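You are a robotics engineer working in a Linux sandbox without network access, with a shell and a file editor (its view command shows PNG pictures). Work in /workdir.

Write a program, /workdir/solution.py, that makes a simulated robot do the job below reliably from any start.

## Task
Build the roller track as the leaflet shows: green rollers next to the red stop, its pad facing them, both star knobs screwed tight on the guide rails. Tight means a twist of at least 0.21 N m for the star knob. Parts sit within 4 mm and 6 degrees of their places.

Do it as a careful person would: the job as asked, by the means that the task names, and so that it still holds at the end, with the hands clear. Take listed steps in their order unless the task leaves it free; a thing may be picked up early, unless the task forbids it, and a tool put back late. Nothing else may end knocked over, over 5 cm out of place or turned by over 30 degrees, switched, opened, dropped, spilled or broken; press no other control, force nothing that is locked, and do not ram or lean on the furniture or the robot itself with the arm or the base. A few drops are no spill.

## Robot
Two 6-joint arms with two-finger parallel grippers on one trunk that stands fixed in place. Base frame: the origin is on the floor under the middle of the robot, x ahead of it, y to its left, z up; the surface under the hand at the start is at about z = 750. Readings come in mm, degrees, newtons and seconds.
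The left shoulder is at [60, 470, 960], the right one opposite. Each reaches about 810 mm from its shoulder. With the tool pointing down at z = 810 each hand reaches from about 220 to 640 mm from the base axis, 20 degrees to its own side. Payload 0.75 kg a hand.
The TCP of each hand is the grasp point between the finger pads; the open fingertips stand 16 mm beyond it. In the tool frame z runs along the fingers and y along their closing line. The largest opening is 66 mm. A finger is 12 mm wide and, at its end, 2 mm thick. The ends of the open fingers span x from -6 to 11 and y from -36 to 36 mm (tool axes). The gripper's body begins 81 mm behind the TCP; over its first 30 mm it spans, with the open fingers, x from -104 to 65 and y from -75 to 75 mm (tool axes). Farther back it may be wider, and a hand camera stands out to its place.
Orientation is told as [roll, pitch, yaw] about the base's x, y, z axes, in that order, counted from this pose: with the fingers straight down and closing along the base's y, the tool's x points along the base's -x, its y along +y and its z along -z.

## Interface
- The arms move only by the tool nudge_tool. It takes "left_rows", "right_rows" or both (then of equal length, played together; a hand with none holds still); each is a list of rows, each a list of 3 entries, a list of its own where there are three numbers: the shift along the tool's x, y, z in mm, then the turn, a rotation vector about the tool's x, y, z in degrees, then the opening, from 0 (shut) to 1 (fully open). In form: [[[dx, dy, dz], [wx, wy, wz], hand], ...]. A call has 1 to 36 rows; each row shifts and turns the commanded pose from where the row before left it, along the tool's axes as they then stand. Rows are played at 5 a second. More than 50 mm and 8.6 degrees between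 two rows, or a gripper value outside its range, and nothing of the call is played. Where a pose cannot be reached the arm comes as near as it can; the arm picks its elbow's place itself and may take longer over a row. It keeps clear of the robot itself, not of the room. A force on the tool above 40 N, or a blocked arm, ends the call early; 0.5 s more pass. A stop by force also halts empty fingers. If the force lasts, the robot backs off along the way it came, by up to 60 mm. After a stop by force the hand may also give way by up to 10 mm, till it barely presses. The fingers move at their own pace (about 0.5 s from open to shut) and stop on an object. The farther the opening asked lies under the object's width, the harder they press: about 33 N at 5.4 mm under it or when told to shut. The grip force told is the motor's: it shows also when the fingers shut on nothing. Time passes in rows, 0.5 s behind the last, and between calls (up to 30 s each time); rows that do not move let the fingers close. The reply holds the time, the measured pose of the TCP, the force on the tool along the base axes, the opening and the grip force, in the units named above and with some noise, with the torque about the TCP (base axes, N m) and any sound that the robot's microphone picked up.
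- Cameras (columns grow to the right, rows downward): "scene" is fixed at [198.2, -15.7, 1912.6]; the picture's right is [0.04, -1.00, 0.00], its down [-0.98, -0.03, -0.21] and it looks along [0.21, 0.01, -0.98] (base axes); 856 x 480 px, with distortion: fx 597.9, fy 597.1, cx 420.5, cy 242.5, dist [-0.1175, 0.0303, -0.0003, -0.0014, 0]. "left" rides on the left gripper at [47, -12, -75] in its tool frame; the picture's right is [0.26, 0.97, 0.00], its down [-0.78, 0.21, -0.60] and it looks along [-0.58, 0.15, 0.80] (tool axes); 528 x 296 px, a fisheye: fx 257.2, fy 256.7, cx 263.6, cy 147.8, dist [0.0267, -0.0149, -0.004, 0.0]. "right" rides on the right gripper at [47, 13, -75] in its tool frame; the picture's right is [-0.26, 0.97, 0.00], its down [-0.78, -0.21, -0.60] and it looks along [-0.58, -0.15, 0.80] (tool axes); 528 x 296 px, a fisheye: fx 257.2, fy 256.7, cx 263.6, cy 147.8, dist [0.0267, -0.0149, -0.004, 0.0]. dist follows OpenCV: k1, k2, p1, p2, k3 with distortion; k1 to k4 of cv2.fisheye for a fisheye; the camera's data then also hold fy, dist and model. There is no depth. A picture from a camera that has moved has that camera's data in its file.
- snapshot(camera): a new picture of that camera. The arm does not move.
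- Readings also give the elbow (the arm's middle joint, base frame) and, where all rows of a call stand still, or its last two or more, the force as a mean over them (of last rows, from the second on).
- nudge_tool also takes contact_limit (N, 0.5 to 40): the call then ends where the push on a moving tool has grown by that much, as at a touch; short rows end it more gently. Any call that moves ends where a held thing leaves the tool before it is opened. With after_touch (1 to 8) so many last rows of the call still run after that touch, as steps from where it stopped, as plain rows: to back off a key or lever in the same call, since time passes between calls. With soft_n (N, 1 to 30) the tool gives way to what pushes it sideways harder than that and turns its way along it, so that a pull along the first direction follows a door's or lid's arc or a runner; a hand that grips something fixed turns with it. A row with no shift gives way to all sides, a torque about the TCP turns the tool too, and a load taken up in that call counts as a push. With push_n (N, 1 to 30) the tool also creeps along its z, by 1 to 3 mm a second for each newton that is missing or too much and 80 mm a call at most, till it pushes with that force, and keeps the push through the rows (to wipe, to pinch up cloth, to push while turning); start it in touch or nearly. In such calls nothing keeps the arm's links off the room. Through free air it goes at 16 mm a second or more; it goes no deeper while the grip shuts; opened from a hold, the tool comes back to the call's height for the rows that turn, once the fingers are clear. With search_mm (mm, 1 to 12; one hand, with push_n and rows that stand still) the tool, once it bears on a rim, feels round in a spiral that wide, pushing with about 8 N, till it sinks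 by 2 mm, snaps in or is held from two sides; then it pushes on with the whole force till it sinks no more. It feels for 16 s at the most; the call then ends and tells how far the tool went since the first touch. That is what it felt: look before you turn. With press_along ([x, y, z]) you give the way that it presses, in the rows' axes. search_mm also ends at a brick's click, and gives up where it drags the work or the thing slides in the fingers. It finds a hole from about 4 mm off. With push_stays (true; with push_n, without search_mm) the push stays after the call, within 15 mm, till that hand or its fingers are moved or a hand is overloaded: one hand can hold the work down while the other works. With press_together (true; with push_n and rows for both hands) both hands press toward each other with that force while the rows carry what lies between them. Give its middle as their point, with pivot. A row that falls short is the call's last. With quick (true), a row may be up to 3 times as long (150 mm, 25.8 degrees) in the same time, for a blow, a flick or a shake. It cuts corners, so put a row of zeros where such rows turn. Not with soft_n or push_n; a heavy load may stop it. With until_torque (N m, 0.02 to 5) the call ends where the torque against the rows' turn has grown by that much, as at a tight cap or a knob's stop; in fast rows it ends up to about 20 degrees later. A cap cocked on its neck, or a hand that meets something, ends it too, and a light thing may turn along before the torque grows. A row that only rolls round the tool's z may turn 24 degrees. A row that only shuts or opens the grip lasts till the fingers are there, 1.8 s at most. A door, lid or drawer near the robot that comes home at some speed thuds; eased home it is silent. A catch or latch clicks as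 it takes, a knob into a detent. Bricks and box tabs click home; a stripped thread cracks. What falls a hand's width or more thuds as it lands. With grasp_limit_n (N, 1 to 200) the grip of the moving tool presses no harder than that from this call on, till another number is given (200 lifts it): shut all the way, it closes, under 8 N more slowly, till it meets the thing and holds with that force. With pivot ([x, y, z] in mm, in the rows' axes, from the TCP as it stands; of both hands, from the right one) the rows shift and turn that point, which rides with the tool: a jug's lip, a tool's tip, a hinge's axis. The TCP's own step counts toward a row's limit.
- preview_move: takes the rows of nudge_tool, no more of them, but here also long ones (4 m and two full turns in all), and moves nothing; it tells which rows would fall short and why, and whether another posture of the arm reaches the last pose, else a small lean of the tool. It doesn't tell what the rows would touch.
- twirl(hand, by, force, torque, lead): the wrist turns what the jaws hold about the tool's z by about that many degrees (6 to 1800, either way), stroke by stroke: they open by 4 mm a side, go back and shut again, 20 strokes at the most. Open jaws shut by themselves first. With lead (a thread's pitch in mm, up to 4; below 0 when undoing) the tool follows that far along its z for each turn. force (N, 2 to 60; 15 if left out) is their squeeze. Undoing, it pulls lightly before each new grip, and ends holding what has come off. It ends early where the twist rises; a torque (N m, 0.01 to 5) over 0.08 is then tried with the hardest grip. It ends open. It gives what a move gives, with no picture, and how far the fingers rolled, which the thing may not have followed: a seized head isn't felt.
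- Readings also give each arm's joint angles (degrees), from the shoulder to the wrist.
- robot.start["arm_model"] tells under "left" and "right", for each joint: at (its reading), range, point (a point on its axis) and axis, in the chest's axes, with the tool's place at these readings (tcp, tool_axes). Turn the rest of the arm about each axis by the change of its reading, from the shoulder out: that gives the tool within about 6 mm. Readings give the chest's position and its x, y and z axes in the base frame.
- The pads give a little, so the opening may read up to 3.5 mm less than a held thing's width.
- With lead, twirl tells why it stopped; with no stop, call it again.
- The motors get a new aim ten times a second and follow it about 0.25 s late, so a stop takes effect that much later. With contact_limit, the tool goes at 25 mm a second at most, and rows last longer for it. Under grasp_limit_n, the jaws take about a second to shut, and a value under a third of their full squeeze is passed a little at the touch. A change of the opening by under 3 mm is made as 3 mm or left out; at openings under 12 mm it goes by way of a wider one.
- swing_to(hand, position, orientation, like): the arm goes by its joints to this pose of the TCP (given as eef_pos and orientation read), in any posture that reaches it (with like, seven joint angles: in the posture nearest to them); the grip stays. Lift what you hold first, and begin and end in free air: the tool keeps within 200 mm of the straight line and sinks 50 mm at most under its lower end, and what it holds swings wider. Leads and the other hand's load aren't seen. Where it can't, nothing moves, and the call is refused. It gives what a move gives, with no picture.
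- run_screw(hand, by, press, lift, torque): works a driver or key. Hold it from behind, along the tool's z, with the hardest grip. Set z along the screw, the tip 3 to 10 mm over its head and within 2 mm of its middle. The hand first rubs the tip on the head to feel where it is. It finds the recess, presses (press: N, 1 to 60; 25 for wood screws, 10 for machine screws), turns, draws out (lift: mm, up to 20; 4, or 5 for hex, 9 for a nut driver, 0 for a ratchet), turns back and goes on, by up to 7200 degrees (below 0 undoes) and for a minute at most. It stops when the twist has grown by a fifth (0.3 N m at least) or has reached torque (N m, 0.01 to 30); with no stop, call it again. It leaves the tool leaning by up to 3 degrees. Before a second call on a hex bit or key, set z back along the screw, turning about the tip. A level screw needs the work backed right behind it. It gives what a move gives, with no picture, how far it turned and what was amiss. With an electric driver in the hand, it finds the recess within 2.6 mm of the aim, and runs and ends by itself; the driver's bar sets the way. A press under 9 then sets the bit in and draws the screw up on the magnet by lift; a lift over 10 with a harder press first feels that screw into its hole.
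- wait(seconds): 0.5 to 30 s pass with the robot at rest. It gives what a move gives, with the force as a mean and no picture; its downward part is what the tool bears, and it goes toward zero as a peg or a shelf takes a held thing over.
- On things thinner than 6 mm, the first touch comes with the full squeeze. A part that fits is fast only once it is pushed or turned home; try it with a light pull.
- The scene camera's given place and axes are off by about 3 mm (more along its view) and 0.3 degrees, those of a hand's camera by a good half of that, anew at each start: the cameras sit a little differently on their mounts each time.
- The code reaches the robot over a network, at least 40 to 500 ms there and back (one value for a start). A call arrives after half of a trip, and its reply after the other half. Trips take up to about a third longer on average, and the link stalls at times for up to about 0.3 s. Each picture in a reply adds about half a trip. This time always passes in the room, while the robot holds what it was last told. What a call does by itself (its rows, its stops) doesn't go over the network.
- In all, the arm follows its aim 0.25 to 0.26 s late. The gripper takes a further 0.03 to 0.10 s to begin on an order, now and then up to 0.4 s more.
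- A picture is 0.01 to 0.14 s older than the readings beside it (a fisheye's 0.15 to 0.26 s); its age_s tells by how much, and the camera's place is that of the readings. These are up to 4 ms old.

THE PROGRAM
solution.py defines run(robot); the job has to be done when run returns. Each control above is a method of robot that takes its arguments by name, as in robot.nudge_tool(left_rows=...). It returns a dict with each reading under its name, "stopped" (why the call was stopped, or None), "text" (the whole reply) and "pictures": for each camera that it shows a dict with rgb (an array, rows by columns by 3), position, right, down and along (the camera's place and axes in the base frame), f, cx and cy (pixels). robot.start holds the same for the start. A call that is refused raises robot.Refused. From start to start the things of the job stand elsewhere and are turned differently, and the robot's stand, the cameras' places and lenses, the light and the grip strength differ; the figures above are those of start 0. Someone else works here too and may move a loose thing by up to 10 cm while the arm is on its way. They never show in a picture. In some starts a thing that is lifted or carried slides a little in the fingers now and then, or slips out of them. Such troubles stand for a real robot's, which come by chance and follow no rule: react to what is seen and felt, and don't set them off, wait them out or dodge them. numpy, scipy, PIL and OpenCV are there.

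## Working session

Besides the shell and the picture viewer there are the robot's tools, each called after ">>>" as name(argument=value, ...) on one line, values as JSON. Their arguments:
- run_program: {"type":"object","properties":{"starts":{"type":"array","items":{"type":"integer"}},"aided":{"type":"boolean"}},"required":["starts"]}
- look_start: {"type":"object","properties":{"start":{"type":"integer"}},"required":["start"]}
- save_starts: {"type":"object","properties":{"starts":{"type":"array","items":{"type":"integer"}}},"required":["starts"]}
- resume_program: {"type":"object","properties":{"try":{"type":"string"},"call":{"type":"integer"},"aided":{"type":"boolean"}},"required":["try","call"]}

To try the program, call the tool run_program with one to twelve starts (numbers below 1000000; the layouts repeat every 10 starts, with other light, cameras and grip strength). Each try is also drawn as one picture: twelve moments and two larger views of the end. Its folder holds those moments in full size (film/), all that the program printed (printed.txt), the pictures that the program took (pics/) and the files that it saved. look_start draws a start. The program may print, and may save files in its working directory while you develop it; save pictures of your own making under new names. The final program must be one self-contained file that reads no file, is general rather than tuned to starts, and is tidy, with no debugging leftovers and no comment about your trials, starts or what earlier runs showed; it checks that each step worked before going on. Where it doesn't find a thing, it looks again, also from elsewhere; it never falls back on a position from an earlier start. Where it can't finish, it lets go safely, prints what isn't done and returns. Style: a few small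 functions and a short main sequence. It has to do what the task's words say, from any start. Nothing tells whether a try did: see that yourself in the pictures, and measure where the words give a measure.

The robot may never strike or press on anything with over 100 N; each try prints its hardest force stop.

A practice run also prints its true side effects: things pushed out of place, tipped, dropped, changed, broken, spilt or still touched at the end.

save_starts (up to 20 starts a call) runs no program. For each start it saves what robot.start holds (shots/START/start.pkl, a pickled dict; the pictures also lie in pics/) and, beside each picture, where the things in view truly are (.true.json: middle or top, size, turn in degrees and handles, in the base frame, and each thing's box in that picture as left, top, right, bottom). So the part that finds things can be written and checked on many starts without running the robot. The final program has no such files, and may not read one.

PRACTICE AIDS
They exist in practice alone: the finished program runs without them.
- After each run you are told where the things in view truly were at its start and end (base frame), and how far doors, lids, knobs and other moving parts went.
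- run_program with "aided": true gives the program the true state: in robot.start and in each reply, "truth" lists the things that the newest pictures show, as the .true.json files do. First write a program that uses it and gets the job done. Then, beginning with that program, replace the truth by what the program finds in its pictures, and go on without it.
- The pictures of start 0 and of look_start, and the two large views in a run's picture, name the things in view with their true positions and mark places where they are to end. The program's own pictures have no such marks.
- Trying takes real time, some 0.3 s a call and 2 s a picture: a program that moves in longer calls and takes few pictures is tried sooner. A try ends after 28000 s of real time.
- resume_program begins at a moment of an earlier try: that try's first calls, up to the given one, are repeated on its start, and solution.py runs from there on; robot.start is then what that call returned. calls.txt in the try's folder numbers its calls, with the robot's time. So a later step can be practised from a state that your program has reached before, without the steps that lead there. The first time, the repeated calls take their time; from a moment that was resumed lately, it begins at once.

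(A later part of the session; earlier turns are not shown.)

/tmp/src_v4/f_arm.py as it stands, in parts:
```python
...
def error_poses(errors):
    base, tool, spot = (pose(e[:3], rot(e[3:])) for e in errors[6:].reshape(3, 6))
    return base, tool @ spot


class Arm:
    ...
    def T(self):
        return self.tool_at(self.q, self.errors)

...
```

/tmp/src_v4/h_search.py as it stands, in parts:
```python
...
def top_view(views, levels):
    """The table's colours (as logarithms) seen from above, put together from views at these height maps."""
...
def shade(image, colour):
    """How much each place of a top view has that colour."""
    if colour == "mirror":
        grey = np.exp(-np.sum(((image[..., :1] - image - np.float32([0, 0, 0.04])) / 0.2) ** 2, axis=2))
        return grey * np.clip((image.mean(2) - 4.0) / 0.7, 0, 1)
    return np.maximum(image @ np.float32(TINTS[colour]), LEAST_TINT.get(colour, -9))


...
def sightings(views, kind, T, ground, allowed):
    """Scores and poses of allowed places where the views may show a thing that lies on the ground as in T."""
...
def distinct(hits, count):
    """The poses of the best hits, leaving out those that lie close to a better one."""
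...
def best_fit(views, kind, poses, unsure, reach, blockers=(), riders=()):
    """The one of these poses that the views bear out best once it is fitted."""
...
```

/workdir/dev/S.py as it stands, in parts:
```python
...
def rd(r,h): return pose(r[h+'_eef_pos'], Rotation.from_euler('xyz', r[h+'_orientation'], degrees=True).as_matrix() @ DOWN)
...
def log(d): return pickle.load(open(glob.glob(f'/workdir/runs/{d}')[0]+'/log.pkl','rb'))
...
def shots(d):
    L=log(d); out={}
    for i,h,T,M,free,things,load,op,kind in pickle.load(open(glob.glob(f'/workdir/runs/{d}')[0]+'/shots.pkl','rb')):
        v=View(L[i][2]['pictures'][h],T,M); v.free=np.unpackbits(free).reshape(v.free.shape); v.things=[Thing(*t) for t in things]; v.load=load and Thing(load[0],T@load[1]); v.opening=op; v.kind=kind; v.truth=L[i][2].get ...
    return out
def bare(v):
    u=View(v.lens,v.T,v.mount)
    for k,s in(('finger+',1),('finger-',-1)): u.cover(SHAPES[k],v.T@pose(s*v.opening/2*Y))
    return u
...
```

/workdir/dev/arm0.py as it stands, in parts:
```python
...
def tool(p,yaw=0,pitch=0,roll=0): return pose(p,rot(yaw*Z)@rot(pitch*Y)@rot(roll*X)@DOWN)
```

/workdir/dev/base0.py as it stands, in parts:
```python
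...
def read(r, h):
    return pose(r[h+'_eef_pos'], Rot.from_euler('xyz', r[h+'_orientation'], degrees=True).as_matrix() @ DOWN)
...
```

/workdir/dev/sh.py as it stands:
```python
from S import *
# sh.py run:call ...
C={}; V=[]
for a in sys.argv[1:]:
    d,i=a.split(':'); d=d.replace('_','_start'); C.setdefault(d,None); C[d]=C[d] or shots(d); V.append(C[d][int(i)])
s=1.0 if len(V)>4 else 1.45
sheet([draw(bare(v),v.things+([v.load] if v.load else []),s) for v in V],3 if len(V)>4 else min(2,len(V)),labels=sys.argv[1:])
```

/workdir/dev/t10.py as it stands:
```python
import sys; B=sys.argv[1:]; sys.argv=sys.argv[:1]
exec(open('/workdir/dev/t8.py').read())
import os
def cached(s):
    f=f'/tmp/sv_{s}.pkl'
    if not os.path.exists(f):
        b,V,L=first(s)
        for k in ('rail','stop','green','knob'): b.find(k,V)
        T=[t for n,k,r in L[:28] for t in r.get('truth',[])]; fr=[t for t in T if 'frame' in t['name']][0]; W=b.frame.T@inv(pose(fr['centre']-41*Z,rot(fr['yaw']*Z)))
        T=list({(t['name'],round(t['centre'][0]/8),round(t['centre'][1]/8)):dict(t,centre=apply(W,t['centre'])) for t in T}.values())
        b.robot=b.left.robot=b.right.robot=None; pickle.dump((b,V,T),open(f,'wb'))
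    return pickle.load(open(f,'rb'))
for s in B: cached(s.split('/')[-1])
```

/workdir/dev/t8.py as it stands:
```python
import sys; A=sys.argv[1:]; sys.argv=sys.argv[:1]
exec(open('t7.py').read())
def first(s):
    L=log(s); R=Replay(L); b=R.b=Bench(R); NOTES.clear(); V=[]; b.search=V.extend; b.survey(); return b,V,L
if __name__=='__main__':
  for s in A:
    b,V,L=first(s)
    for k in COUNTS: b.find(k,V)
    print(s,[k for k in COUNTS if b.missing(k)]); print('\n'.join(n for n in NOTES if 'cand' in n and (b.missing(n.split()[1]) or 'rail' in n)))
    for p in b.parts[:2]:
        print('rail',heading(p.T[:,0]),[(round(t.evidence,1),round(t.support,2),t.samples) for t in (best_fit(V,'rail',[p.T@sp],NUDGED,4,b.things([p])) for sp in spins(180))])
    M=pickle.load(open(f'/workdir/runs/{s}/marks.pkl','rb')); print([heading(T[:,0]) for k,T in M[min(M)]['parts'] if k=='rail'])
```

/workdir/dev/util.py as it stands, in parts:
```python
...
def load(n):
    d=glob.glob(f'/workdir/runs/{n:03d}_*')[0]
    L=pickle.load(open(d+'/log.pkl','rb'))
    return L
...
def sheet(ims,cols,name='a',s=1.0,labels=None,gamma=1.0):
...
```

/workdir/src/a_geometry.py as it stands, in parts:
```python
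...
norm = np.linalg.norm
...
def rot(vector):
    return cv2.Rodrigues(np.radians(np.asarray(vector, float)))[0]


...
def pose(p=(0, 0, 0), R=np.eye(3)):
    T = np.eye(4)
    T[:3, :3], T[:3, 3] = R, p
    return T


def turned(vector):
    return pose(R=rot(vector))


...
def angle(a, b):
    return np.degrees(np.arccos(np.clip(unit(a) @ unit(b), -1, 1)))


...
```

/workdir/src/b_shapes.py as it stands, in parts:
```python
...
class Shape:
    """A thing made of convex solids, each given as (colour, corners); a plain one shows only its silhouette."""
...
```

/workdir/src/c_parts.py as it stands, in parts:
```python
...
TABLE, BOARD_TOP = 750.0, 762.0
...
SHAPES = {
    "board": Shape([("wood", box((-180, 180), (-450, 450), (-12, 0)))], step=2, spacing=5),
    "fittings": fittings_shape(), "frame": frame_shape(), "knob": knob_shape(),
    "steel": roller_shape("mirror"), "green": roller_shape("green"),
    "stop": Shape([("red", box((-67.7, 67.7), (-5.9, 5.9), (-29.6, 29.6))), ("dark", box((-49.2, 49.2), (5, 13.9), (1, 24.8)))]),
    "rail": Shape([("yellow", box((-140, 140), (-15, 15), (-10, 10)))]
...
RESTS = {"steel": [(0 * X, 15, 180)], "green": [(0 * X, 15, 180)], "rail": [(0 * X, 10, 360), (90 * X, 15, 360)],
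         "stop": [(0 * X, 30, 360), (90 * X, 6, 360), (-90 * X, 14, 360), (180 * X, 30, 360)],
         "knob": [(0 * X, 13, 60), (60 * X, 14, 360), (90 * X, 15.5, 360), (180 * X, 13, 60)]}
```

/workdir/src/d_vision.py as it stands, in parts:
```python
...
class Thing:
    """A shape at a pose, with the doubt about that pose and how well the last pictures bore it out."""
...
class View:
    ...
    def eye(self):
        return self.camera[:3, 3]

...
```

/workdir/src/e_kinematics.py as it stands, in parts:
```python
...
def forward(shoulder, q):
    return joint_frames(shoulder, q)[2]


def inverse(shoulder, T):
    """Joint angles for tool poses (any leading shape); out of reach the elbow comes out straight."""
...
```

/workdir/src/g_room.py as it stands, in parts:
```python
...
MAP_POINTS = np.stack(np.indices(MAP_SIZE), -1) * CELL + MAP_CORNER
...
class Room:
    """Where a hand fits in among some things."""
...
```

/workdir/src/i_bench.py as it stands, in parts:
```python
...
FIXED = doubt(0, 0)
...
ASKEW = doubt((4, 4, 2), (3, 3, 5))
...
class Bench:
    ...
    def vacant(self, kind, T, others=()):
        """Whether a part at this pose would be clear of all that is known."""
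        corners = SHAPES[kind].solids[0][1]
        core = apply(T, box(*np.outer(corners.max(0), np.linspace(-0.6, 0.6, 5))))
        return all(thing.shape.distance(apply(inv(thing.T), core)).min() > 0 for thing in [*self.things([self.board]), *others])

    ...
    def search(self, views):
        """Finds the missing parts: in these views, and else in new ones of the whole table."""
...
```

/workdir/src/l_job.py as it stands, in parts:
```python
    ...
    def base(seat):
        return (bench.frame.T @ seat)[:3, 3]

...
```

```bash
cd /workdir/dev; cat >> S.py <<'E'
def marks(d): return pickle.load(open(glob.glob(f'/workdir/runs/{d}')[0]+'/marks.pkl','rb'))
def given(d,i,L=None,M=None):
    "the part that a hand holds at call i"
    L=L or log(d); M=M or marks(d); m=M[max(k for k in M if k<=i)]; r=[r for n,k,r in L[:i+1] if 'left_eef_pos' in r][-1]
    for h,s,a in zip(('left','right'),(1,-1),m['arms']):
        if a['held']:
            sh=np.array([60,470*s,960.]); base,tool=error_poses(a['errors']); return Thing(m['parts'][a['held'][0]][0],base@forward(sh,inverse(sh,rd(r,h))+a['errors'][:6])@tool@a['held'][2])
E
./py <<'E'
SHAPES['pad']=Shape([SHAPES['stop'].solids[1]])
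for d in ['018_start64','017_start34','018_start62','017_start32','018_start61','018_start68']:
    S=shots(d); print(d); L=log(d); M=marks(d)
    for i,v in S.items():
        inhand=v.load and v.load.kind=='stop'
        if v.kind!='stop' and not inhand: continue
        st=v.load if inhand else next((t for t in v.things if t.kind=='stop'),None) or given(d,i,L,M)
        u=bare(v) if inhand else v
        others=[t for t in v.things if t is not st]
        o=[]
        for F in (np.eye(4),turned(180*Y)):
            t=best_fit([u],'stop',[st.T@F],ASKEW,14,others); p=best_fit([u],'pad',[t.T],FIXED,2.5,[t]+others)
            o.append(f'{t.support:.2f}/{t.evidence:5.1f}/{t.samples:3d} pad {p.support:.2f}/{p.evidence:5.1f}/{p.samples:3d}')
        tr=[t for t in v.truth or [] if 'stop' in t['name']]
        print(i,'H' if inhand else ' ',' | '.join(o),'tilt',round(angle(st.T[:3,2],Z)),tr and tr[0].get('tilt'),round(st.T[2,3]))
E
```

```text
018_start64
317   0.99/ 84.2/153 pad 0.00/  0.0/  0 | 0.99/ 82.5/150 pad 0.00/  0.0/  0 tilt 90 90 765
319   0.00/-50.9/170 pad 0.00/  0.0/  0 | 0.00/-50.0/167 pad 0.00/  0.0/  0 tilt 90 90 765
332   0.99/ 57.8/104 pad 0.00/  0.0/  0 | 0.99/ 57.9/104 pad 0.00/  0.0/  0 tilt 90 90 765
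334   0.99/ 67.9/123 pad 0.00/  0.0/  0 | 0.99/ 66.3/120 pad 0.00/  0.0/  0 tilt 90 90 765
346   0.44/ 57.8/203 pad 0.01/-15.7/ 56 | 0.90/ 97.9/200 pad 0.89/ 24.6/ 46 tilt 61 118 990
348   0.29/-12.1/247 pad 0.17/ -0.7/ 59 | 0.41/ 68.4/243 pad 0.59/ 23.2/ 51 tilt 61 119 990
371 H 1.00/ 76.3/136 pad 0.00/  0.0/  0 | 1.00/ 75.8/135 pad 0.00/  0.0/  0 tilt 89 91 886
378   0.99/ 59.1/106 pad 0.00/  0.0/  0 | 0.99/ 58.1/104 pad 0.00/  0.0/  0 tilt 90 90 777
381   0.95/ 51.0/ 93 pad 0.00/  0.0/  0 | 0.96/ 51.3/ 93 pad 0.00/  0.0/  0 tilt 90 90 776
383   0.99/ 70.6/127 pad 0.00/  0.0/  0 | 0.99/ 69.5/125 pad 0.00/  0.0/  0 tilt 90 90 775
392   0.72/ 59.6/155 pad 0.39/ 40.7/106 | 0.93/ 74.1/148 pad 0.84/ 41.2/ 93 tilt 52 128 992
394   0.69/ 73.8/191 pad 0.36/ 42.8/120 | 0.92/ 89.3/180 pad 0.70/ 33.8/ 97 tilt 52 128 992
416 H 0.83/ 76.4/145 pad 0.00/  0.0/  0 | 0.83/ 76.0/145 pad 0.00/  0.0/  0 tilt 89 91 884
424   0.98/ 45.2/ 81 pad 0.00/  0.0/  0 | 0.98/ 44.6/ 80 pad 0.00/  0.0/  0 tilt 90 90 776
426   0.99/ 58.6/105 pad 0.00/  0.0/  0 | 0.99/ 58.6/105 pad 0.00/  0.0/  0 tilt 90 90 777
428   0.99/ 68.9/124 pad 0.00/  0.0/  0 | 0.99/ 68.4/123 pad 0.00/  0.0/  0 tilt 90 90 776
438   0.66/ 60.3/201 pad 0.04/-12.1/ 48 | 0.83/ 85.7/187 pad 0.69/ 17.2/ 40 tilt 69 111 992
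440   0.35/ 33.7/219 pad 0.51/ 21.8/ 67 | 0.74/116.8/235 pad 0.64/ 28.8/ 60 tilt 69 111 992
461 H 1.00/ 73.1/130 pad 0.00/  0.0/  0 | 1.00/ 73.1/130 pad 0.00/  0.0/  0 tilt 91 89 885
468   0.99/ 58.0/104 pad 0.00/  0.0/  0 | 0.99/ 56.4/101 pad 0.00/  0.0/  0 tilt 90 90 777
470   0.99/ 59.1/106 pad 0.00/  0.0/  0 | 0.99/ 59.1/106 pad 0.00/  0.0/  0 tilt 90 90 778
472   0.99/ 66.8/120 pad 0.00/  0.0/  0 | 0.99/ 67.3/121 pad 0.00/  0.0/  0 tilt 90 90 777
480   0.66/ 70.9/238 pad 0.22/ 29.7/140 | 0.86/101.6/227 pad 0.72/ 39.5/121 tilt 60 119 994
482   0.71/ 80.7/195 pad 0.33/ 71.4/180 | 0.88/123.4/263 pad 0.65/ 50.8/158 tilt 60 120 994
503 H 1.00/ 74.8/133 pad 0.00/  0.0/  0 | 1.00/ 71.4/127 pad 0.00/  0.0/  0 tilt 91 90 887
510   0.99/ 54.7/ 98 pad 0.00/  0.0/  0 | 0.99/ 55.3/ 99 pad 0.00/  0.0/  0 tilt 90 90 777
512   0.99/ 61.2/110 pad 0.00/  0.0/  0 | 0.99/ 62.8/113 pad 0.00/  0.0/  0 tilt 90 90 778
514   0.99/ 69.0/124 pad 0.00/  0.0/  0 | 0.99/ 69.5/125 pad 0.00/  0.0/  0 tilt 90 90 777
524   0.61/ 48.1/182 pad 0.20/ -2.1/ 55 | 0.78/ 86.4/184 pad 0.76/ 24.1/ 47 tilt 61 118 991
526   0.58/ 73.6/240 pad 0.03/-17.0/ 62 | 0.93/113.9/225 pad 0.89/ 26.7/ 49 tilt 61 118 991
547 H 0.97/ 72.2/133 pad 0.00/  0.0/  0 | 0.96/ 72.5/134 pad 0.00/  0.0/  0 tilt 90 90 885
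555   0.99/ 61.3/110 pad 0.00/  0.0/  0 | 0.99/ 61.2/110 pad 0.00/  0.0/  0 tilt 90 90 776
557   0.99/ 62.5/112 pad 0.00/  0.0/  0 | 0.99/ 63.6/114 pad 0.00/  0.0/  0 tilt 90 90 777
559   0.99/ 71.1/128 pad 0.00/  0.0/  0 | 0.99/ 70.5/127 pad 0.00/  0.0/  0 tilt 91 90 776
571   0.70/ 81.0/220 pad 0.43/ 44.8/133 | 0.84/ 99.9/211 pad 0.70/ 41.3/121 tilt 33 147 992
573   0.42/ 72.2/231 pad 0.38/ 58.9/169 | 0.89/100.7/215 pad 0.68/ 47.4/143 tilt 33 147 992
594 H 1.00/ 75.1/134 pad 0.00/  0.0/  0 | 1.00/ 75.1/134 pad 0.00/  0.0/  0 tilt 90 90 883
601   0.99/ 63.4/114 pad 0.00/  0.0/  0 | 0.99/ 64.0/115 pad 0.00/  0.0/  0 tilt 90 90 777
603   1.00/ 86.1/155 pad 0.00/  0.0/  0 | 1.00/ 87.2/157 pad 0.00/  0.0/  0 tilt 89 90 777
605   0.99/ 92.7/168 pad 0.00/  0.0/  0 | 0.99/ 93.9/170 pad 0.00/  0.0/  0 tilt 90 90 776
615   0.65/ 56.3/167 pad 0.59/ 20.4/ 46 | 0.98/ 69.1/124 pad 0.95/ 24.3/ 43 tilt 69 111 993
617   0.61/ 54.0/177 pad 0.48/ 19.6/ 47 | 0.98/ 74.4/136 pad 0.95/ 25.3/ 45 tilt 69 111 993
628 H 0.29/  0.9/115 pad 0.14/ -5.8/ 34 | 0.25/  1.9/168 pad 0.00/ -9.9/ 33 tilt 6 173 911
631 H 0.35/ 14.0/173 pad 0.21/ -3.9/ 36 | 0.28/  7.1/168 pad 0.00/-10.2/ 34 tilt 6 172 863
639   0.60/ 67.2/211 pad 0.00/-14.7/ 49 | 0.94/105.5/205 pad 0.95/ 23.6/ 42 tilt 1 180 822
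017_start34
256   0.99/ 60.9/110 pad 0.00/  0.0/  0 | 0.98/ 60.3/109 pad 0.00/  0.0/  0 tilt 90 90 768
258   0.99/ 70.5/128 pad 0.00/  0.0/  0 | 0.98/ 70.5/128 pad 0.00/  0.0/  0 tilt 89 90 768
266   0.92/ 90.4/184 pad 0.94/ 64.2/124 | 0.60/ 84.2/186 pad 0.36/ 49.0/112 tilt 52 51 992
268   0.30/ 73.1/210 pad 0.43/ 29.5/113 | 0.57/ 82.3/207 pad 0.89/ 48.1/ 99 tilt 52 51 992
280 H 0.81/103.8/251 pad 0.81/ 70.6/158 | 0.63/ 98.1/240 pad 0.15/  5.2/123 tilt 0 1 905
287   0.93/123.5/246 pad 0.88/ 79.2/157 | 0.58/112.3/240 pad 0.37/ 54.4/138 tilt 1 0 792
290   0.91/ 81.2/161 pad 0.95/ 26.4/ 47 | 0.69/ 80.8/165 pad 0.38/ 41.1/ 85 tilt 0 0 789
292   0.94/128.7/251 pad 0.95/ 32.1/ 58 | 0.76/102.2/205 pad 0.34/ 42.6/ 98 tilt 1 0 791
299 H 0.89/111.3/229 pad 0.91/ 29.6/ 58 | 0.68/ 94.2/204 pad 0.33/ 41.8/106 tilt 3 3 895
302 H 0.88/107.0/232 pad 0.75/ 21.5/ 58 | 0.65/ 83.3/201 pad 0.30/ 37.0/107 tilt 6 7 860
313   0.93/117.7/232 pad 0.80/ 24.6/ 56 | 0.57/ 85.6/182 pad 0.28/ 37.9/ 92 tilt 1 0 824
018_start62
182   0.92/119.5/241 pad 0.86/ 61.3/136 | 0.56/ 47.3/239 pad 0.00/-28.3/ 95 tilt 93 94 764
184   0.79/113.9/287 pad 0.70/ 62.3/189 | 0.58/ 80.7/345 pad 0.04/-41.0/178 tilt 91 94 764
194   0.92/ 73.1/148 pad 0.91/ 14.1/ 25 | 0.65/ 51.4/152 pad 0.01/ -8.7/ 30 tilt 128 129 995
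196   0.92/ 83.4/167 pad 0.90/ 13.5/ 24 | 0.72/ 70.4/162 pad 0.12/ -0.1/ 19 tilt 128 129 995
210   0.76/ 76.9/160 pad 0.75/ 52.5/106 | 0.77/ 68.4/155 pad 0.44/ 23.1/ 78 tilt 97 96 993
212   0.83/ 87.8/213 pad 0.61/ 53.7/136 | 0.69/ 81.8/200 pad 0.30/ 16.3/ 99 tilt 97 96 993
222 H 0.68/ 52.0/177 pad 0.40/  8.4/ 85 | 0.57/ 53.0/197 pad 0.15/ -6.1/ 98 tilt 6 9 909
225 H 0.67/ 63.4/198 pad 0.36/  6.7/132 | 0.58/ 52.5/197 pad 0.19/ -7.1/ 97 tilt 6 9 861
233 H 0.70/ 56.8/182 pad 0.56/ 28.2/118 | 0.64/ 74.4/198 pad 0.25/ 10.2/100 tilt 11 12 912
236 H 0.68/ 54.7/183 pad 0.52/ 23.9/117 | 0.61/ 68.1/198 pad 0.18/  7.5/ 99 tilt 6 7 858
247   0.78/ 76.8/158 pad 0.59/ 28.3/ 96 | 0.75/ 68.5/155 pad 0.46/ 24.2/ 70 tilt 1 0 822
017_start32
201   0.94/127.0/251 pad 0.89/ 65.2/138 | 0.56/ 51.2/250 pad 0.00/-28.8/ 96 tilt 92 94 764
203   0.81/121.7/300 pad 0.68/ 59.3/196 | 0.54/ 89.8/358 pad 0.06/-34.1/187 tilt 94 94 764
213   0.95/ 84.6/163 pad 0.90/ 15.8/ 29 | 0.65/ 57.8/166 pad 0.00/ -9.9/ 34 tilt 147 147 991
215   0.88/ 78.1/166 pad 0.78/ 11.5/ 24 | 0.67/ 68.0/174 pad 0.15/ -2.1/ 29 tilt 147 147 991
229   0.85/ 79.7/177 pad 0.74/ 30.9/ 83 | 0.76/ 57.6/138 pad 0.36/ 21.4/ 57 tilt 97 97 991
231   0.88/ 80.1/172 pad 0.75/ 35.4/ 98 | 0.66/ 67.8/169 pad 0.15/  2.8/ 71 tilt 97 97 991
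242 H 0.65/ 49.6/181 pad 0.38/ 13.9/117 | 0.57/ 61.6/206 pad 0.15/ -1.9/107 tilt 7 8 909
245 H 0.64/ 48.4/180 pad 0.38/ 13.0/117 | 0.55/ 55.6/206 pad 0.12/ -5.1/107 tilt 6 8 861
254   0.73/ 80.2/166 pad 0.64/ 40.6/ 93 | 0.70/ 68.5/157 pad 0.40/ 12.9/ 68 tilt 0 0 822
018_start61
130   0.84/ 95.0/218 pad 0.80/ 52.2/127 | 0.77/ 76.4/192 pad 0.38/ 32.5/119 tilt 0 0 780
132   0.83/101.8/234 pad 0.78/ 40.1/103 | 0.72/ 81.3/187 pad 0.14/  0.0/ 84 tilt 1 0 781
140 H 0.35/ 60.0/223 pad 0.33/ 28.1/145 | 0.64/ 74.8/210 pad 0.14/ -2.2/111 tilt 2 1 902
148   0.84/100.1/215 pad 0.82/ 66.5/144 | 0.66/ 91.6/211 pad 0.40/ 27.5/122 tilt 1 0 793
337   0.89/125.4/240 pad 0.95/ 28.8/ 52 | 0.62/ 95.6/196 pad 0.33/ 41.7/ 86 tilt 0 0 792
339   0.93/149.1/292 pad 0.89/ 36.2/ 67 | 0.53/114.7/238 pad 0.29/ 54.3/120 tilt 1 0 795
345 H 0.86/148.7/300 pad 0.83/ 37.8/ 73 | 0.45/118.6/250 pad 0.24/ 50.8/128 tilt 2 1 894
355   1.00/111.7/200 pad 0.96/ 32.3/ 58 | 0.67/106.6/217 pad 0.31/ 45.4/ 94 tilt 0 0 791
358   0.95/129.8/251 pad 0.89/ 30.0/ 55 | 0.65/ 98.0/202 pad 0.32/ 42.2/ 88 tilt 0 0 791
360   0.95/152.2/292 pad 0.88/ 37.9/ 70 | 0.52/107.3/237 pad 0.29/ 54.2/120 tilt 0 0 790
368 H 0.78/135.8/302 pad 0.83/ 36.4/ 70 | 0.42/ 73.5/304 pad 0.03/-18.2/ 76 tilt 7 8 907
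371 H 0.83/133.1/304 pad 0.86/ 32.7/ 70 | 0.50/ 91.7/304 pad 0.06/-12.4/ 69 tilt 6 7 861
379   0.87/129.7/269 pad 0.59/ 23.7/ 58 | 0.78/105.9/217 pad 0.29/ 42.6/ 94 tilt 2 0 822
018_start68
181   0.82/ 84.9/202 pad 0.62/ 26.6/ 97 | 0.75/ 77.4/201 pad 0.40/ 19.8/ 89 tilt 1 0 780
183   0.65/ 82.8/260 pad 0.60/ 43.1/170 | 0.59/ 75.7/248 pad 0.12/ -7.9/142 tilt 1 0 782
190 H 0.81/100.1/236 pad 0.79/ 60.9/150 | 0.71/104.6/229 pad 0.18/  6.0/115 tilt 2 2 894
197   0.83/124.4/247 pad 0.85/ 77.1/155 | 0.71/110.3/237 pad 0.47/ 54.7/139 tilt 1 0 793
210   0.94/110.6/215 pad 0.96/ 31.1/ 56 | 0.58/ 85.7/179 pad 0.30/ 40.8/ 89 tilt 1 0 791
212   0.95/134.3/257 pad 0.92/ 32.9/ 60 | 0.76/102.7/205 pad 0.38/ 50.4/101 tilt 0 0 792
219 H 0.90/121.7/252 pad 0.76/ 22.3/ 59 | 0.65/ 90.1/253 pad 0.05/-12.1/ 57 tilt 7 6 913
222 H 0.88/119.7/252 pad 0.70/ 19.2/ 59 | 0.65/ 87.6/252 pad 0.04/-12.7/ 57 tilt 7 5 861
229   0.87/110.4/239 pad 0.62/ 15.3/ 61 | 0.50/ 82.2/193 pad 0.26/ 31.9/100 tilt 1 0 823
```

```bash
cd /workdir/dev; python3 - <<'E'
import glob,re,collections
import numpy as np
D=collections.defaultdict(list)
for f in sorted(glob.glob('/workdir/runs/018_*/notes.txt')):
    N=open(f).read().split('\n'); run=f.split('/')[-2][-2:]
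    for j,l in enumerate(N):
        if 'at grasp' in l:
            ls=[x for x in N[j-3:j] if ' look ' in x]
            if len(ls)<2: continue
            m=[re.search(r'^(\d+) +look (\w+) \[(.*?)\] ([\d.]+) (\d+)',x) for x in ls[-2:]]
            leg=[x for x in N[j-5:j] if ' leg ' in x]
            ho='^' if leg and re.search(r'\[[^\]]* 99\d\.\] \[',leg[-1]) else ''
            D[m[0][2]+ho].append((float(m[1][4]),float(m[0][4]),int(m[1][5]),run+':'+m[1][1],N[j+1].split('closed')[-1].strip()[:9]))
for k,v in D.items():
    v.sort(); print(k,len(v),'median',np.median([x[0] for x in v]),np.median([x[1] for x in v])); print('  ',v[:12])
E
./nt 018_start67 395 470 170
```

```text
steel 45 median 0.82 0.82
   [(0.5, 0.54, 42, '67:97', '29.20 30'), (0.56, 0.75, 48, '61:220', '29.00 30'), (0.56, 0.84, 44, '63:90', '29.20 30'), (0.58, 0.78, 49, '61:256', '29.20 30'), (0.65, 0.81, 51, '63:62', '29.20 30'), (0.66, 0.81, 48, '63:150', '29.20 30'), (0.66, 0.82, 41, '69:85', '29.00 30'), (0.67, 0.82, 49, '63:177', '29.20 30'), (0.68, 0.82, 44, '61:162', '29.00 30'), (0.71, 0.83, 52, '63:122', '29.20 30'), (0.73, 0.73, 43, '62:106', '28.10 30'), (0.74, 0.78, 47, '61:103', '29.00 30')]
green 22 median 0.835 0.9
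   [(0.77, 0.89, 197, '65:145', '29.00 30'), (0.79, 0.88, 201, '60:143', '28.80 30'), (0.79, 0.9, 198, '63:206', '29.20 30'), (0.79, 0.91, 197, '60:163', '29.10 30'), (0.8, 0.9, 188, '65:182', '29.00 30'), (0.8, 0.91, 197, '63:226', '29.20 30'), (0.81, 0.9, 192, '67:195', '29.20 30'), (0.81, 0.91, 190, '67:169', '29.20 30'), (0.82, 0.91, 200, '61:281', '29.20 30'), (0.83, 0.9, 191, '64:297', '29.00 30'), (0.83, 0.9, 202, '61:314', '29.20 30'), (0.84, 0.91, 186, '69:130', '29.00 30')]
stop 22 median 0.925 0.95
   [(0.63, 0.82, 261, '68:183', '19.40 20'), (0.78, 0.85, 294, '63:358', '19.60 20'), (0.8, 0.92, 288, '62:184', '59.70 60'), (0.81, 0.84, 225, '69:192', '19.40 20'), (0.83, 0.84, 234, '61:132', '19.60 20'), (0.84, 0.85, 302, '63:328', '19.60 20'), (0.88, 0.86, 265, '67:232', '19.40 20'), (0.89, 0.95, 249, '63:273', '19.60 20'), (0.9, 0.91, 280, '65:220', '19.50 20'), (0.91, 0.96, 286, '63:294', '19.60 20'), (0.92, 0.98, 240, '60:188', '19.50 20'), (0.93, 0.89, 289, '61:339', '19.40 20')]
knob 26 median 0.93 0.97
   [(0.46, 0.8, 126, '67:439', '13.30 30'), (0.65, 0.72, 135, '60:215', '31.50 33'), (0.82, 0.83, 116, '62:348', '32.00 30'), (0.82, 0.89, 123, '63:471', '32.20 30'), (0.89, 0.89, 103, '62:424', '16.80 17.'), (0.89, 0.92, 91, '68:234', '16.00 17.'), (0.9, 0.9, 122, '69:408', '31.80 30'), (0.9, 0.93, 117, '62:328', '31.60 30'), (0.9, 0.95, 118, '69:328', '31.50 33'), (0.91, 0.96, 119, '68:337', '32.00 33'), (0.92, 0.97, 117, '61:555', '32.00 33'), (0.93, 0.93, 121, '69:231', '31.50 30')]
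frame 55 median 0.72 0.76
   [(0.62, 0.65, 983, '69:259', '35.80 35.'), (0.64, 0.64, 970, '69:483', '35.80 35.'), (0.64, 0.66, 664, '68:541', '35.80 35.'), (0.65, 0.68, 701, '63:664', '35.90 35.'), (0.65, 0.68, 989, '64:644', '35.80 35.'), (0.65, 0.7, 996, '63:391', '35.90 35.'), (0.66, 0.64, 825, '61:622', '35.80 35.'), (0.66, 0.69, 1100, '65:245', '36.00 35.'), (0.67, 0.7, 977, '68:263', '35.80 35.'), (0.68, 0.67, 824, '61:631', '35.80 35.'), (0.68, 0.69, 1108, '60:243', '35.70 35.'), (0.68, 0.7, 1088, '65:483', '36.00 35.')]
rail 21 median 0.96 0.97
   [(0.95, 0.98, 241, '69:305', '29.40 30'), (0.96, 0.95, 214, '64:707', '29.50 30'), (0.96, 0.95, 223, '67:288', '29.50 30'), (0.96, 0.95, 226, '67:315', '29.50 30'), (0.96, 0.97, 222, '66:242', '29.50 30'), (0.96, 0.97, 224, '65:279', '29.40 30'), (0.96, 0.97, 225, '65:313', '29.40 30'), (0.96, 0.97, 228, '60:274', '29.70 30'), (0.96, 0.98, 221, '62:279', '29.20 30'), (0.96, 0.98, 225, '64:678', '29.30 30'), (0.96, 0.98, 233, '62:300', '29.20 30'), (0.96, 0.99, 234, '63:444', '29.70 30')]
stop^ 10 median 0.695 0.615
   [(0.19, 0.41, 188, '64:348', '11.70 20'), (0.4, 0.57, 230, '64:526', '11.30 20'), (0.52, 0.71, 227, '64:573', '11.30 20'), (0.56, 0.54, 250, '64:440', '11.50 20'), (0.69, 0.73, 192, '64:394', '11.30 20'), (0.7, 0.56, 266, '64:482', '11.50 20'), (0.7, 0.65, 177, '64:617', '20.20 20'), (0.8, 0.58, 211, '62:212', '19.50 20'), (0.92, 0.94, 168, '62:196', '11.30 12'), (0.92, 0.96, 241, '69:203', '19.40 20')]
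knob^ 1 median 0.61 0.68
   [(0.61, 0.68, 75, '62:436', '31.60 33')]
395 closed 31.70 31
395 stroke [-0.3 -0.2 1.1]
399 closed 31.00 31
399 stroke [1 0.3 0.5]
403 closed 29.90 31
403 stroke [0.4 0.2 1 ]
404 STOPPED nudge_tool stopped in row 9 (right hand): the torque grew by the amount asked; the commanded pose is now the measured one
405 twist -74.58 0.30
406 twist -72.20 0.38
409 MARK 10
409 choose knob 15.19 1
409 leg right knob 30 [ 202 -584 776.] [ 281 -108 851.]
411 look knob [ 4.8 4.6 0.1 -11.1 -4.2 -5.8] 0.61 72 arm [-0.3 0 0 ]
413 look knob [ -2.1 -1.4 -0.6 -14.7 -6.2 -2.5] 0.66 107 arm [0 0.1 0.1]
417 STOPPED nudge_tool stopped in row 2 (right hand): the force on the tool passed its limit at 42 N (the readings are from after the stop); the commanded pose is now the
417 SNAG stopped in row 2 (right hand): the force on the tool passed its limit at 42 N (the readings are from after the stop); the commanded pose is now the measured one
435 again board [ 0.2 0.5 0 0 0 0.1] 0.78
435 again frame [ 1.3 0.3 0 0 0 -0.2] 0.79
435 confirm knob [ 0.5 2.3 3.1 11.6 6 10.5] 0.61 164
435 MARK 10
435 choose knob 12.59 1
435 leg right knob 30 [ 205 -579 779.] [ 282 -107 851.]
437 look knob [ 0.9 -1 -0.1 -9.4 -5.8 -7.3] 0.80 64 arm [-0.1 0.1 0 ]
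439 look knob [-0.6 0.8 0.3 -2.3 -1.3 1.8] 0.46 126 arm [0 -0.1 0 ]
442 at grasp [ 0.1 1.5 0 0.4 0.4 0.8]
443 closed 13.30 30
443 SNAG knob
455 SNAG right hand out of reach, approached as far as the arm can
467 SNAG right hand out of reach, approached as far as the arm can
```

```bash
cd /workdir/dev; ./nt 018_start60 208 245 170; ./nt 018_start68 400 465 170; python3 sh.py 018_60:213 018_60:215 018_60:229 018_68:417 018_68:449 018_61:148
```

```text
210 look stop [-0.5 -0.9 -2.4 -0.1 0.4 -0.1] 0.70 241 arm [-0.1 0 0 ]
210 placed [-0.3 -0.5 -2.5 -0.1 0.3 0 ]
210 MARK 7
210 leg right knob 33 [ 339 -488 766.] [ 440 -424 774.]
213 look knob [ 1.6 -0.1 0.1 -1.3 -9.2 0.6] 0.72 80 arm [-0.1 0.1 0 ]
215 look knob [0 0.4 0.2 -0.3 0.1 0.7] 0.65 135 arm [ 0.1 0.1 0 ]
218 at grasp [-1.6 0.6 0 -0.1 0.2 0 ]
219 closed 31.50 33
220 MARK 7
222 load [ 1 0 -4.5 8.6 -1.4 4.6] 0.84 137
222 look board [ 0.1 0 0.1 0 0 0.1] 0.77 60 arm [0 0.4 0.8]
229 look knob [0 0 0 0 0 0.] 0.00 0 arm [ 0 -0.1 0 ]
229 placed [0 0 0 0 0 0.]
229 SNAG knob
239 again board [ 1.6 -0.7 0 0 0 -0.3] 0.95
239 again frame [ 0.8 0.6 0 0 0 0 ] 0.75
239 confirm rail [ 0.3 -0.4 0.6 0.4 -0.2 0.1] 0.94 484
239 confirm rail [ 0.5 0.4 -0.2 5.6 -0.3 -0.1] 0.93 277
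239 confirm knob [ 0.7 -0.9 1 0 0 0.4] 0.99 164
239 cand knob [ 439 -420 776.] 0.97 196
239 MARK 7
239 slide [452.5 -18.2] [ 382 -140.] [np.float64(-124.17337588530253), np.float64(127.99699498325212)]
241 look frame [-1 1.1 0.1 0 0 0.1] 0.69 1046 arm [ 0 0 -0.5]
243 look frame [-0.4 0 0 0 0 -0.1] 0.68 1108 arm [ 0 0 0.1]
400 look knob [0 1.1 0 0 0 -0.1] 0.97 71 arm [ 0 -0.2 -0.1]
402 look knob [ 0.3 0.2 -0.4 0 0 -0.6] 0.96 116 arm [ 0.1 -0.1 -0.1]
405 at grasp [-0.5 0.2 -0.8 0 0.1 -0.2]
406 closed 32.00 33
407 MARK 10
409 slip? [ 0 -0.2 0.8 0.6 -0.2 -0.4] 0.56 0.56
409 load [ 0 -0.2 0.8 0.6 -0.2 -0.4] 0.56 127
409 look board [ 0.1 -0.5 0 0 0 -0.2] 0.42 76 arm [0 0.1 -0.1]
417 look knob [-2.4 2 0.1 0 5.3 0.8] 0.42 44 arm [ 0.1 0 -0.1]
417 placed [0 0 0 0 0 0.]
417 SNAG knob
431 again board [ 2 0.1 0 0 0 -0.4] 0.84
431 again frame [ 0.8 0.9 0 0 0 -0.1] 0.79
431 cand knob [ 421 -505 779.] 0.99 192
431 MARK 10
431 choose knob 27.39 1
431 choose knob 16.65 2
431 leg right knob 30 [ 421 -505 779.] [ 457 -368 774.]
433 look knob [ 0.1 -0.1 -0.5 0 2 0.5] 0.97 70 arm [-0.1 0.1 0 ]
435 look knob [-0.2 0.2 -0.7 -0.3 0.1 0.3] 0.96 115 arm [ 0.1 0 -0.1]
437 at grasp [-0.3 1.2 0 0.2 0.3 0 ]
438 closed 31.70 30
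439 MARK 10
441 load [-0.6 -0.3 2 1.8 0.1 2 ] 0.70 114
441 look board [ 0.3 0 0 0 0 0.1] 0.66 53 arm [-0.1 0.1 0.2]
449 look knob [ 0.4 2.7 1.6 0 -0.1 3.6] 0.56 51 arm [0 0.1 0.2]
449 placed [ 0.6 2.7 1.6 0 -0.1 3.5]
449 SNAG knob
463 again board [ 0.6 0.7 0 0 0 -0.2] 0.86
463 again frame [-0.2 0.2 0 0 0 0.2] 0.73
463 cand knob [ 434 -528 763.] 0.17 86
463 cand knob [ 459 -370 775.] 1.00 185
463 MARK 10
463 choose knob 7.05 1
463 leg right knob 33 [ 459 -370 775.] [ 344 -166 851.]
465 look knob [-1 1.8 -0.7 0 0 0 ] 0.97 80 arm [0 -0.1 0.2]
```

View /workdir/v/a.png

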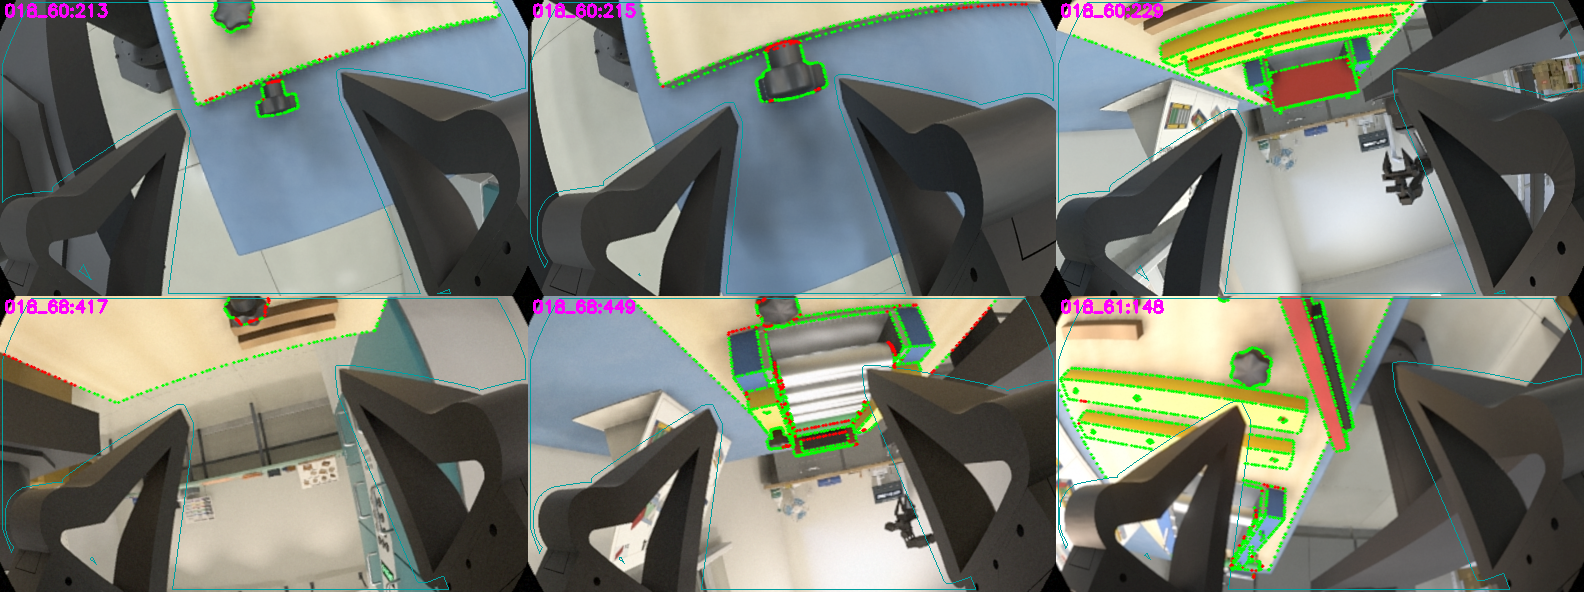

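```bash
cd /workdir/dev; grep -c "out of reach" ../runs/01[678]_*/notes.txt | grep -v ':0'; ./py <<'E'
for d,i in (('018_start64',148),('018_start67',455),('018_start67',467)):
    L=log(d); n,k,r=L[i]; h='right'; p=[r for n,k,r in L[:i] if 'right_eef_pos' in r][-1]
    print(d,i,[l[:300] for l in r['text'].split('\n') if 'reach' in l]); T=rd(p,h); sh=np.array([60,-470,960.])
    print('from',T[:3,3],inverse(sh,T))
    for row in k[h+'_rows']:
        T=T@pose(row[0],rot(row[1])); print('  ',T[:3,3].round(),inverse(sh,T).round())
    print('end',rd(r,h)[:3,3],r[h+'_joint angles'])
E
```

```text
../runs/017_start32/notes.txt:6
../runs/017_start39/notes.txt:1
../runs/018_start64/notes.txt:1
../runs/018_start67/notes.txt:12
018_start64 148 ["right hand out of reach, approached as far as the arm can: row 5 (row 5: the arm would meet the robot's body; short by 9.0 mm and 2.0 degrees)"]
from [ 113.8 -693.5  940.8] [ -74.75   -5.55  122.46   -1.99   83.11 -140.66]
   [ 113. -655.  944.] [ -71.  -12.  129.   -3.   84. -133.]
   [ 112. -622.  945.] [ -66.  -18.  134.   -4.   85. -125.]
   [ 110. -589.  947.] [ -60.  -25.  139.   -5.   87. -117.]
   [ 105. -556.  949.] [ -50.  -31.  144.   -6.   90. -107.]
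   [ 102. -532.  951.] [-37. -37. 147.  -7.  93. -98.]
   [ 102. -519.  953.] [-26. -40. 148.  -8.  95. -91.]
   [ 105. -511.  955.] [-15. -41. 148.  -8.  96. -86.]
   [ 115. -505.  958.] [ -4. -40. 147.  -9.  97. -80.]
   [ 127. -497.  959.] [  6. -38. 147. -10.  96. -75.]
   [ 142. -483.  961.] [ 17. -35. 145. -11.  96. -68.]
   [ 163. -461.  963.] [ 28. -30. 142. -12.  94. -61.]
   [ 183. -435.  966.] [ 36. -25. 138. -13.  93. -53.]
   [ 183. -435.  966.] [ 36. -25. 138. -13.  93. -53.]
end [ 104.8 -546.4  953.3] [-43.3, -34.7, 0.0, 144.9, -7.2, 91.9, -102.3]
018_start67 455 ["right hand out of reach, approached as far as the arm can: row 20 (row 20: the arm would meet the robot's body; short by 2.0 mm and 7.0 degrees)"]
from [ 188.3 -678.3  964.9] [-66.3   -9.36 120.77   9.79  82.61 111.56]
   [ 181. -657.  965.] [-64. -13. 124.   8.  83. 106.]
   [ 176. -641.  964.] [-63. -16. 127.   7.  84. 101.]
   [ 171. -625.  964.] [-61. -18. 129.   6.  85.  97.]
   [ 166. -611.  963.] [-59. -20. 131.   5.  85.  92.]
   [ 161. -597.  962.] [-56. -23. 133.   4.  86.  87.]
   [ 156. -585.  962.] [-54. -25. 135.   3.  87.  83.]
   [ 151. -573.  961.] [-51. -27. 137.   2.  88.  79.]
   [ 147. -563.  961.] [-49. -29. 139.   1.  89.  75.]
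   [ 142. -553.  961.] [-46. -31. 140.   0.  90.  71.]
   [ 137. -545.  961.] [-42. -32. 141.  -1.  91.  67.]
   [ 133. -537.  961.] [-39. -34. 142.  -2.  92.  64.]
   [ 129. -531.  961.] [-36. -35. 143.  -2.  93.  60.]
   [ 126. -525.  961.] [-32. -37. 144.  -3.  93.  57.]
   [ 123. -520.  961.] [-28. -38. 145.  -4.  94.  53.]
   [ 120. -516.  961.] [-25. -39. 145.  -5.  95.  50.]
   [ 118. -512.  961.] [-21. -39. 146.  -5.  96.  47.]
   [ 117. -510.  961.] [-17. -40. 146.  -6.  96.  44.]
   [ 117. -507.  962.] [-13. -40. 146.  -7.  97.  41.]
   [ 117. -505.  962.] [ -9. -41. 147.  -8.  97.  38.]
   [ 117. -503.  962.] [ -5. -41. 147.  -8.  97.  35.]
   [ 119. -501.  962.] [ -1. -40. 147.  -9.  97.  32.]
   [ 123. -499.  964.] [  3. -39. 146. -10.  98.  29.]
   [ 128. -497.  965.] [  7. -39. 146. -10.  98.  26.]
   [ 132. -494.  966.] [ 11. -38. 145. -11.  97.  23.]
   [ 137. -491.  966.] [ 15. -37. 145. -12.  97.  20.]
   [ 142. -487.  967.] [ 19. -36. 145. -12.  97.  16.]
   [ 147. -483.  967.] [ 23. -35. 144. -13.  97.  13.]
   [ 153. -478.  968.] [ 26. -34. 143. -14.  96.  10.]
   [ 160. -472.  968.] [ 29. -32. 143. -15.  96.   6.]
   [ 166. -466.  969.] [ 33. -31. 142. -16.  96.   2.]
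   [ 166. -466.  969.] [ 33. -31. 142. -16.  96.   2.]
end [ 120.8 -508.8  962.2] [-9.6, -40.0, 0.0, 146.0, -8.1, 96.2, 38.5]
018_start67 467 ["right hand out of reach, approached as far as the arm can: row 14 (row 14: the arm would meet the robot's body; short by 5.0 mm and 5.0 degrees)"]
from [ 133.8 -649.5  944.5] [-69.65 -10.38 127.61   1.95  85.67 142.57]
   [ 130. -637.  946.] [-69. -13. 130.   1.  86. 136.]
   [ 129. -628.  945.] [-68. -15. 132.   1.  86. 130.]
   [ 127. -619.  946.] [-67. -16. 133.   1.  86. 124.]
   [ 125. -610.  945.] [-66. -18. 135.   1.  86. 118.]
   [ 123. -602.  945.] [-65. -20. 136.   1.  87. 111.]
   [ 121. -593.  945.] [-64. -21. 138.   1.  87. 105.]
   [ 119. -585.  945.] [-63. -23. 139.   0.  87. 100.]
   [ 117. -577.  945.] [-62. -25. 140.   0.  88.  94.]
   [ 115. -569.  945.] [-61. -26. 141.   0.  88.  88.]
   [ 113. -562.  944.] [-60. -28. 143.  -0.  89.  82.]
   [ 111. -555.  944.] [-58. -30. 144.  -0.  89.  76.]
   [ 109. -548.  944.] [-57. -31. 145.  -0.  90.  71.]
   [ 107. -541.  944.] [-55. -33. 146.  -1.  90.  65.]
   [ 104. -534.  944.] [-54. -35. 147.  -1.  91.  60.]
   [ 102. -528.  944.] [-52. -36. 148.  -1.  92.  55.]
   [ 100. -523.  944.] [-50. -38. 148.  -1.  92.  50.]
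   [  97. -517.  944.] [-48. -39. 149.  -1.  93.  45.]
   [  95. -512.  944.] [-46. -41. 150.  -1.  94.  40.]
   [  92. -507.  944.] [-44. -42. 151.  -1.  95.  35.]
   [  90. -503.  944.] [-41. -44. 151.  -1.  95.  30.]
   [  88. -499.  944.] [-39. -45. 152.  -2.  96.  26.]
   [  85. -496.  944.] [-36. -46. 152.  -2.  97.  21.]
   [  83. -492.  944.] [-34. -47. 153.  -2.  98.  17.]
   [  81. -490.  944.] [-31. -48. 153.  -2.  98.  13.]
   [  79. -487.  944.] [-28. -49. 153.  -2.  99.   8.]
   [  78. -485.  944.] [-25. -50. 154.  -2.  99.   4.]
   [  76. -484.  944.] [-21. -51. 154.  -2. 100.   1.]
   [  75. -482.  944.] [-18. -51. 154.  -2. 100.  -3.]
   [  74. -481.  944.] [-15. -52. 154.  -2. 100.  -7.]
   [  73. -480.  944.] [-12. -52. 154.  -2. 101. -11.]
   [  72. -480.  944.] [ -8. -52. 155.  -2. 101. -14.]
   [  73. -479.  944.] [ -5. -53. 155.  -2. 101. -18.]
   [  73. -479.  944.] [ -1. -53. 155.  -2. 101. -22.]
   [  73. -478.  944.] [  2. -53. 155.  -3. 101. -25.]
   [  77. -477.  945.] [  6. -52. 154.  -3. 101. -29.]
   [  79. -476.  946.] [  9. -52. 154.  -3. 101. -33.]
end [ 109.7 -542.8  944.8] [-54.7, -32.9, 0.0, 145.4, -0.4, 89.9, 65.7]
```

```bash
cd /workdir/dev; cat > t11.py <<'E'
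import sys; sys.argv=['x']; exec(open('/workdir/dev/t10.py').read())
RUNS=sorted(f[8:-4] for f in glob.glob('/tmp/sv_*.pkl'))
def ranks(s,kind='steel'):
    b,V,T=cached(s); b.parts=[p for p in b.parts if p.kind!=kind]
    room=Room([b.board,b.frame]); ground=room.heights
    allowed=(abs(MAP_POINTS-b.board.T[:2,3]-(40,0))<(245,640)).all(2)&~(room.about>BOARD_TOP+4)
    hits=sightings(V,kind,pose(RESTS[kind][0][1]*Z),ground,allowed)
    leads=[P for P in distinct(hits,40) if b.vacant(kind,P)]
    out=[]
    for t in T:
        if KIND.get(t['name'])==kind:
            k=[i for i,P in enumerate(leads) if norm(P[:2,3]-t['centre'][:2])<22]; out.append(k[0] if k else 99)
    return sorted(out),len(leads)
E
./py <<'E'
exec(open('t11.py').read())
for s in RUNS: print(s,ranks(s))
ims=[]
for s in ('018_start64','018_start61'):
    b,V,T=cached(s); room=Room([b.board,b.frame]); im=top_view(V,[room.heights+12]); sh=shade(im,'mirror')
    a=np.clip(np.exp(im)-12,0,255).astype(np.uint8); c=np.dstack([np.clip(sh*255,0,255).astype(np.uint8)]*3)
    ims+=[cv2.resize(x[::-1,::-1].copy(),None,fx=2,fy=2) for x in (a,c)]
sheet(ims,2)
E
```

```text
008_start20 ([0, 1, 2, 5], 37)
008_start21 ([0, 1, 2, 5], 39)
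008_start22 ([0, 1, 2, 3], 39)
008_start23 ([0, 1, 2, 3], 39)
008_start24 ([0, 1, 2, 4], 39)
008_start25 ([0, 1, 2, 3], 36)
008_start26 ([0, 1, 2, 3], 39)
008_start27 ([1, 2, 3, 4], 38)
008_start28 ([0, 1, 2, 3], 40)
008_start29 ([0, 1, 2, 3], 33)
017_start30 ([0, 1, 2, 3], 34)
017_start31 ([0, 1, 2, 3], 37)
017_start32 ([0, 1, 2, 4], 33)
017_start33 ([0, 1, 2, 29], 39)
017_start34 ([0, 1, 2, 3], 34)
017_start36 ([0, 1, 2, 3], 36)
017_start37 ([0, 1, 2, 3], 39)
017_start38 ([0, 1, 2, 3], 40)
017_start39 ([0, 1, 2, 4], 34)
017_start55 ([0, 1, 2, 3], 38)
018_start60 ([0, 1, 2, 3], 40)
018_start61 ([0, 1, 2, 99], 37)
018_start62 ([0, 1, 2, 3], 32)
018_start63 ([0, 1, 2, 3], 40)
018_start64 ([0, 2, 99, 99], 38)
018_start65 ([0, 1, 2, 3], 38)
018_start66 ([0, 1, 2, 3], 35)
018_start67 ([0, 1, 2, 3], 39)
018_start68 ([0, 1, 2, 3], 37)
018_start69 ([0, 1, 4, 6], 36)
```

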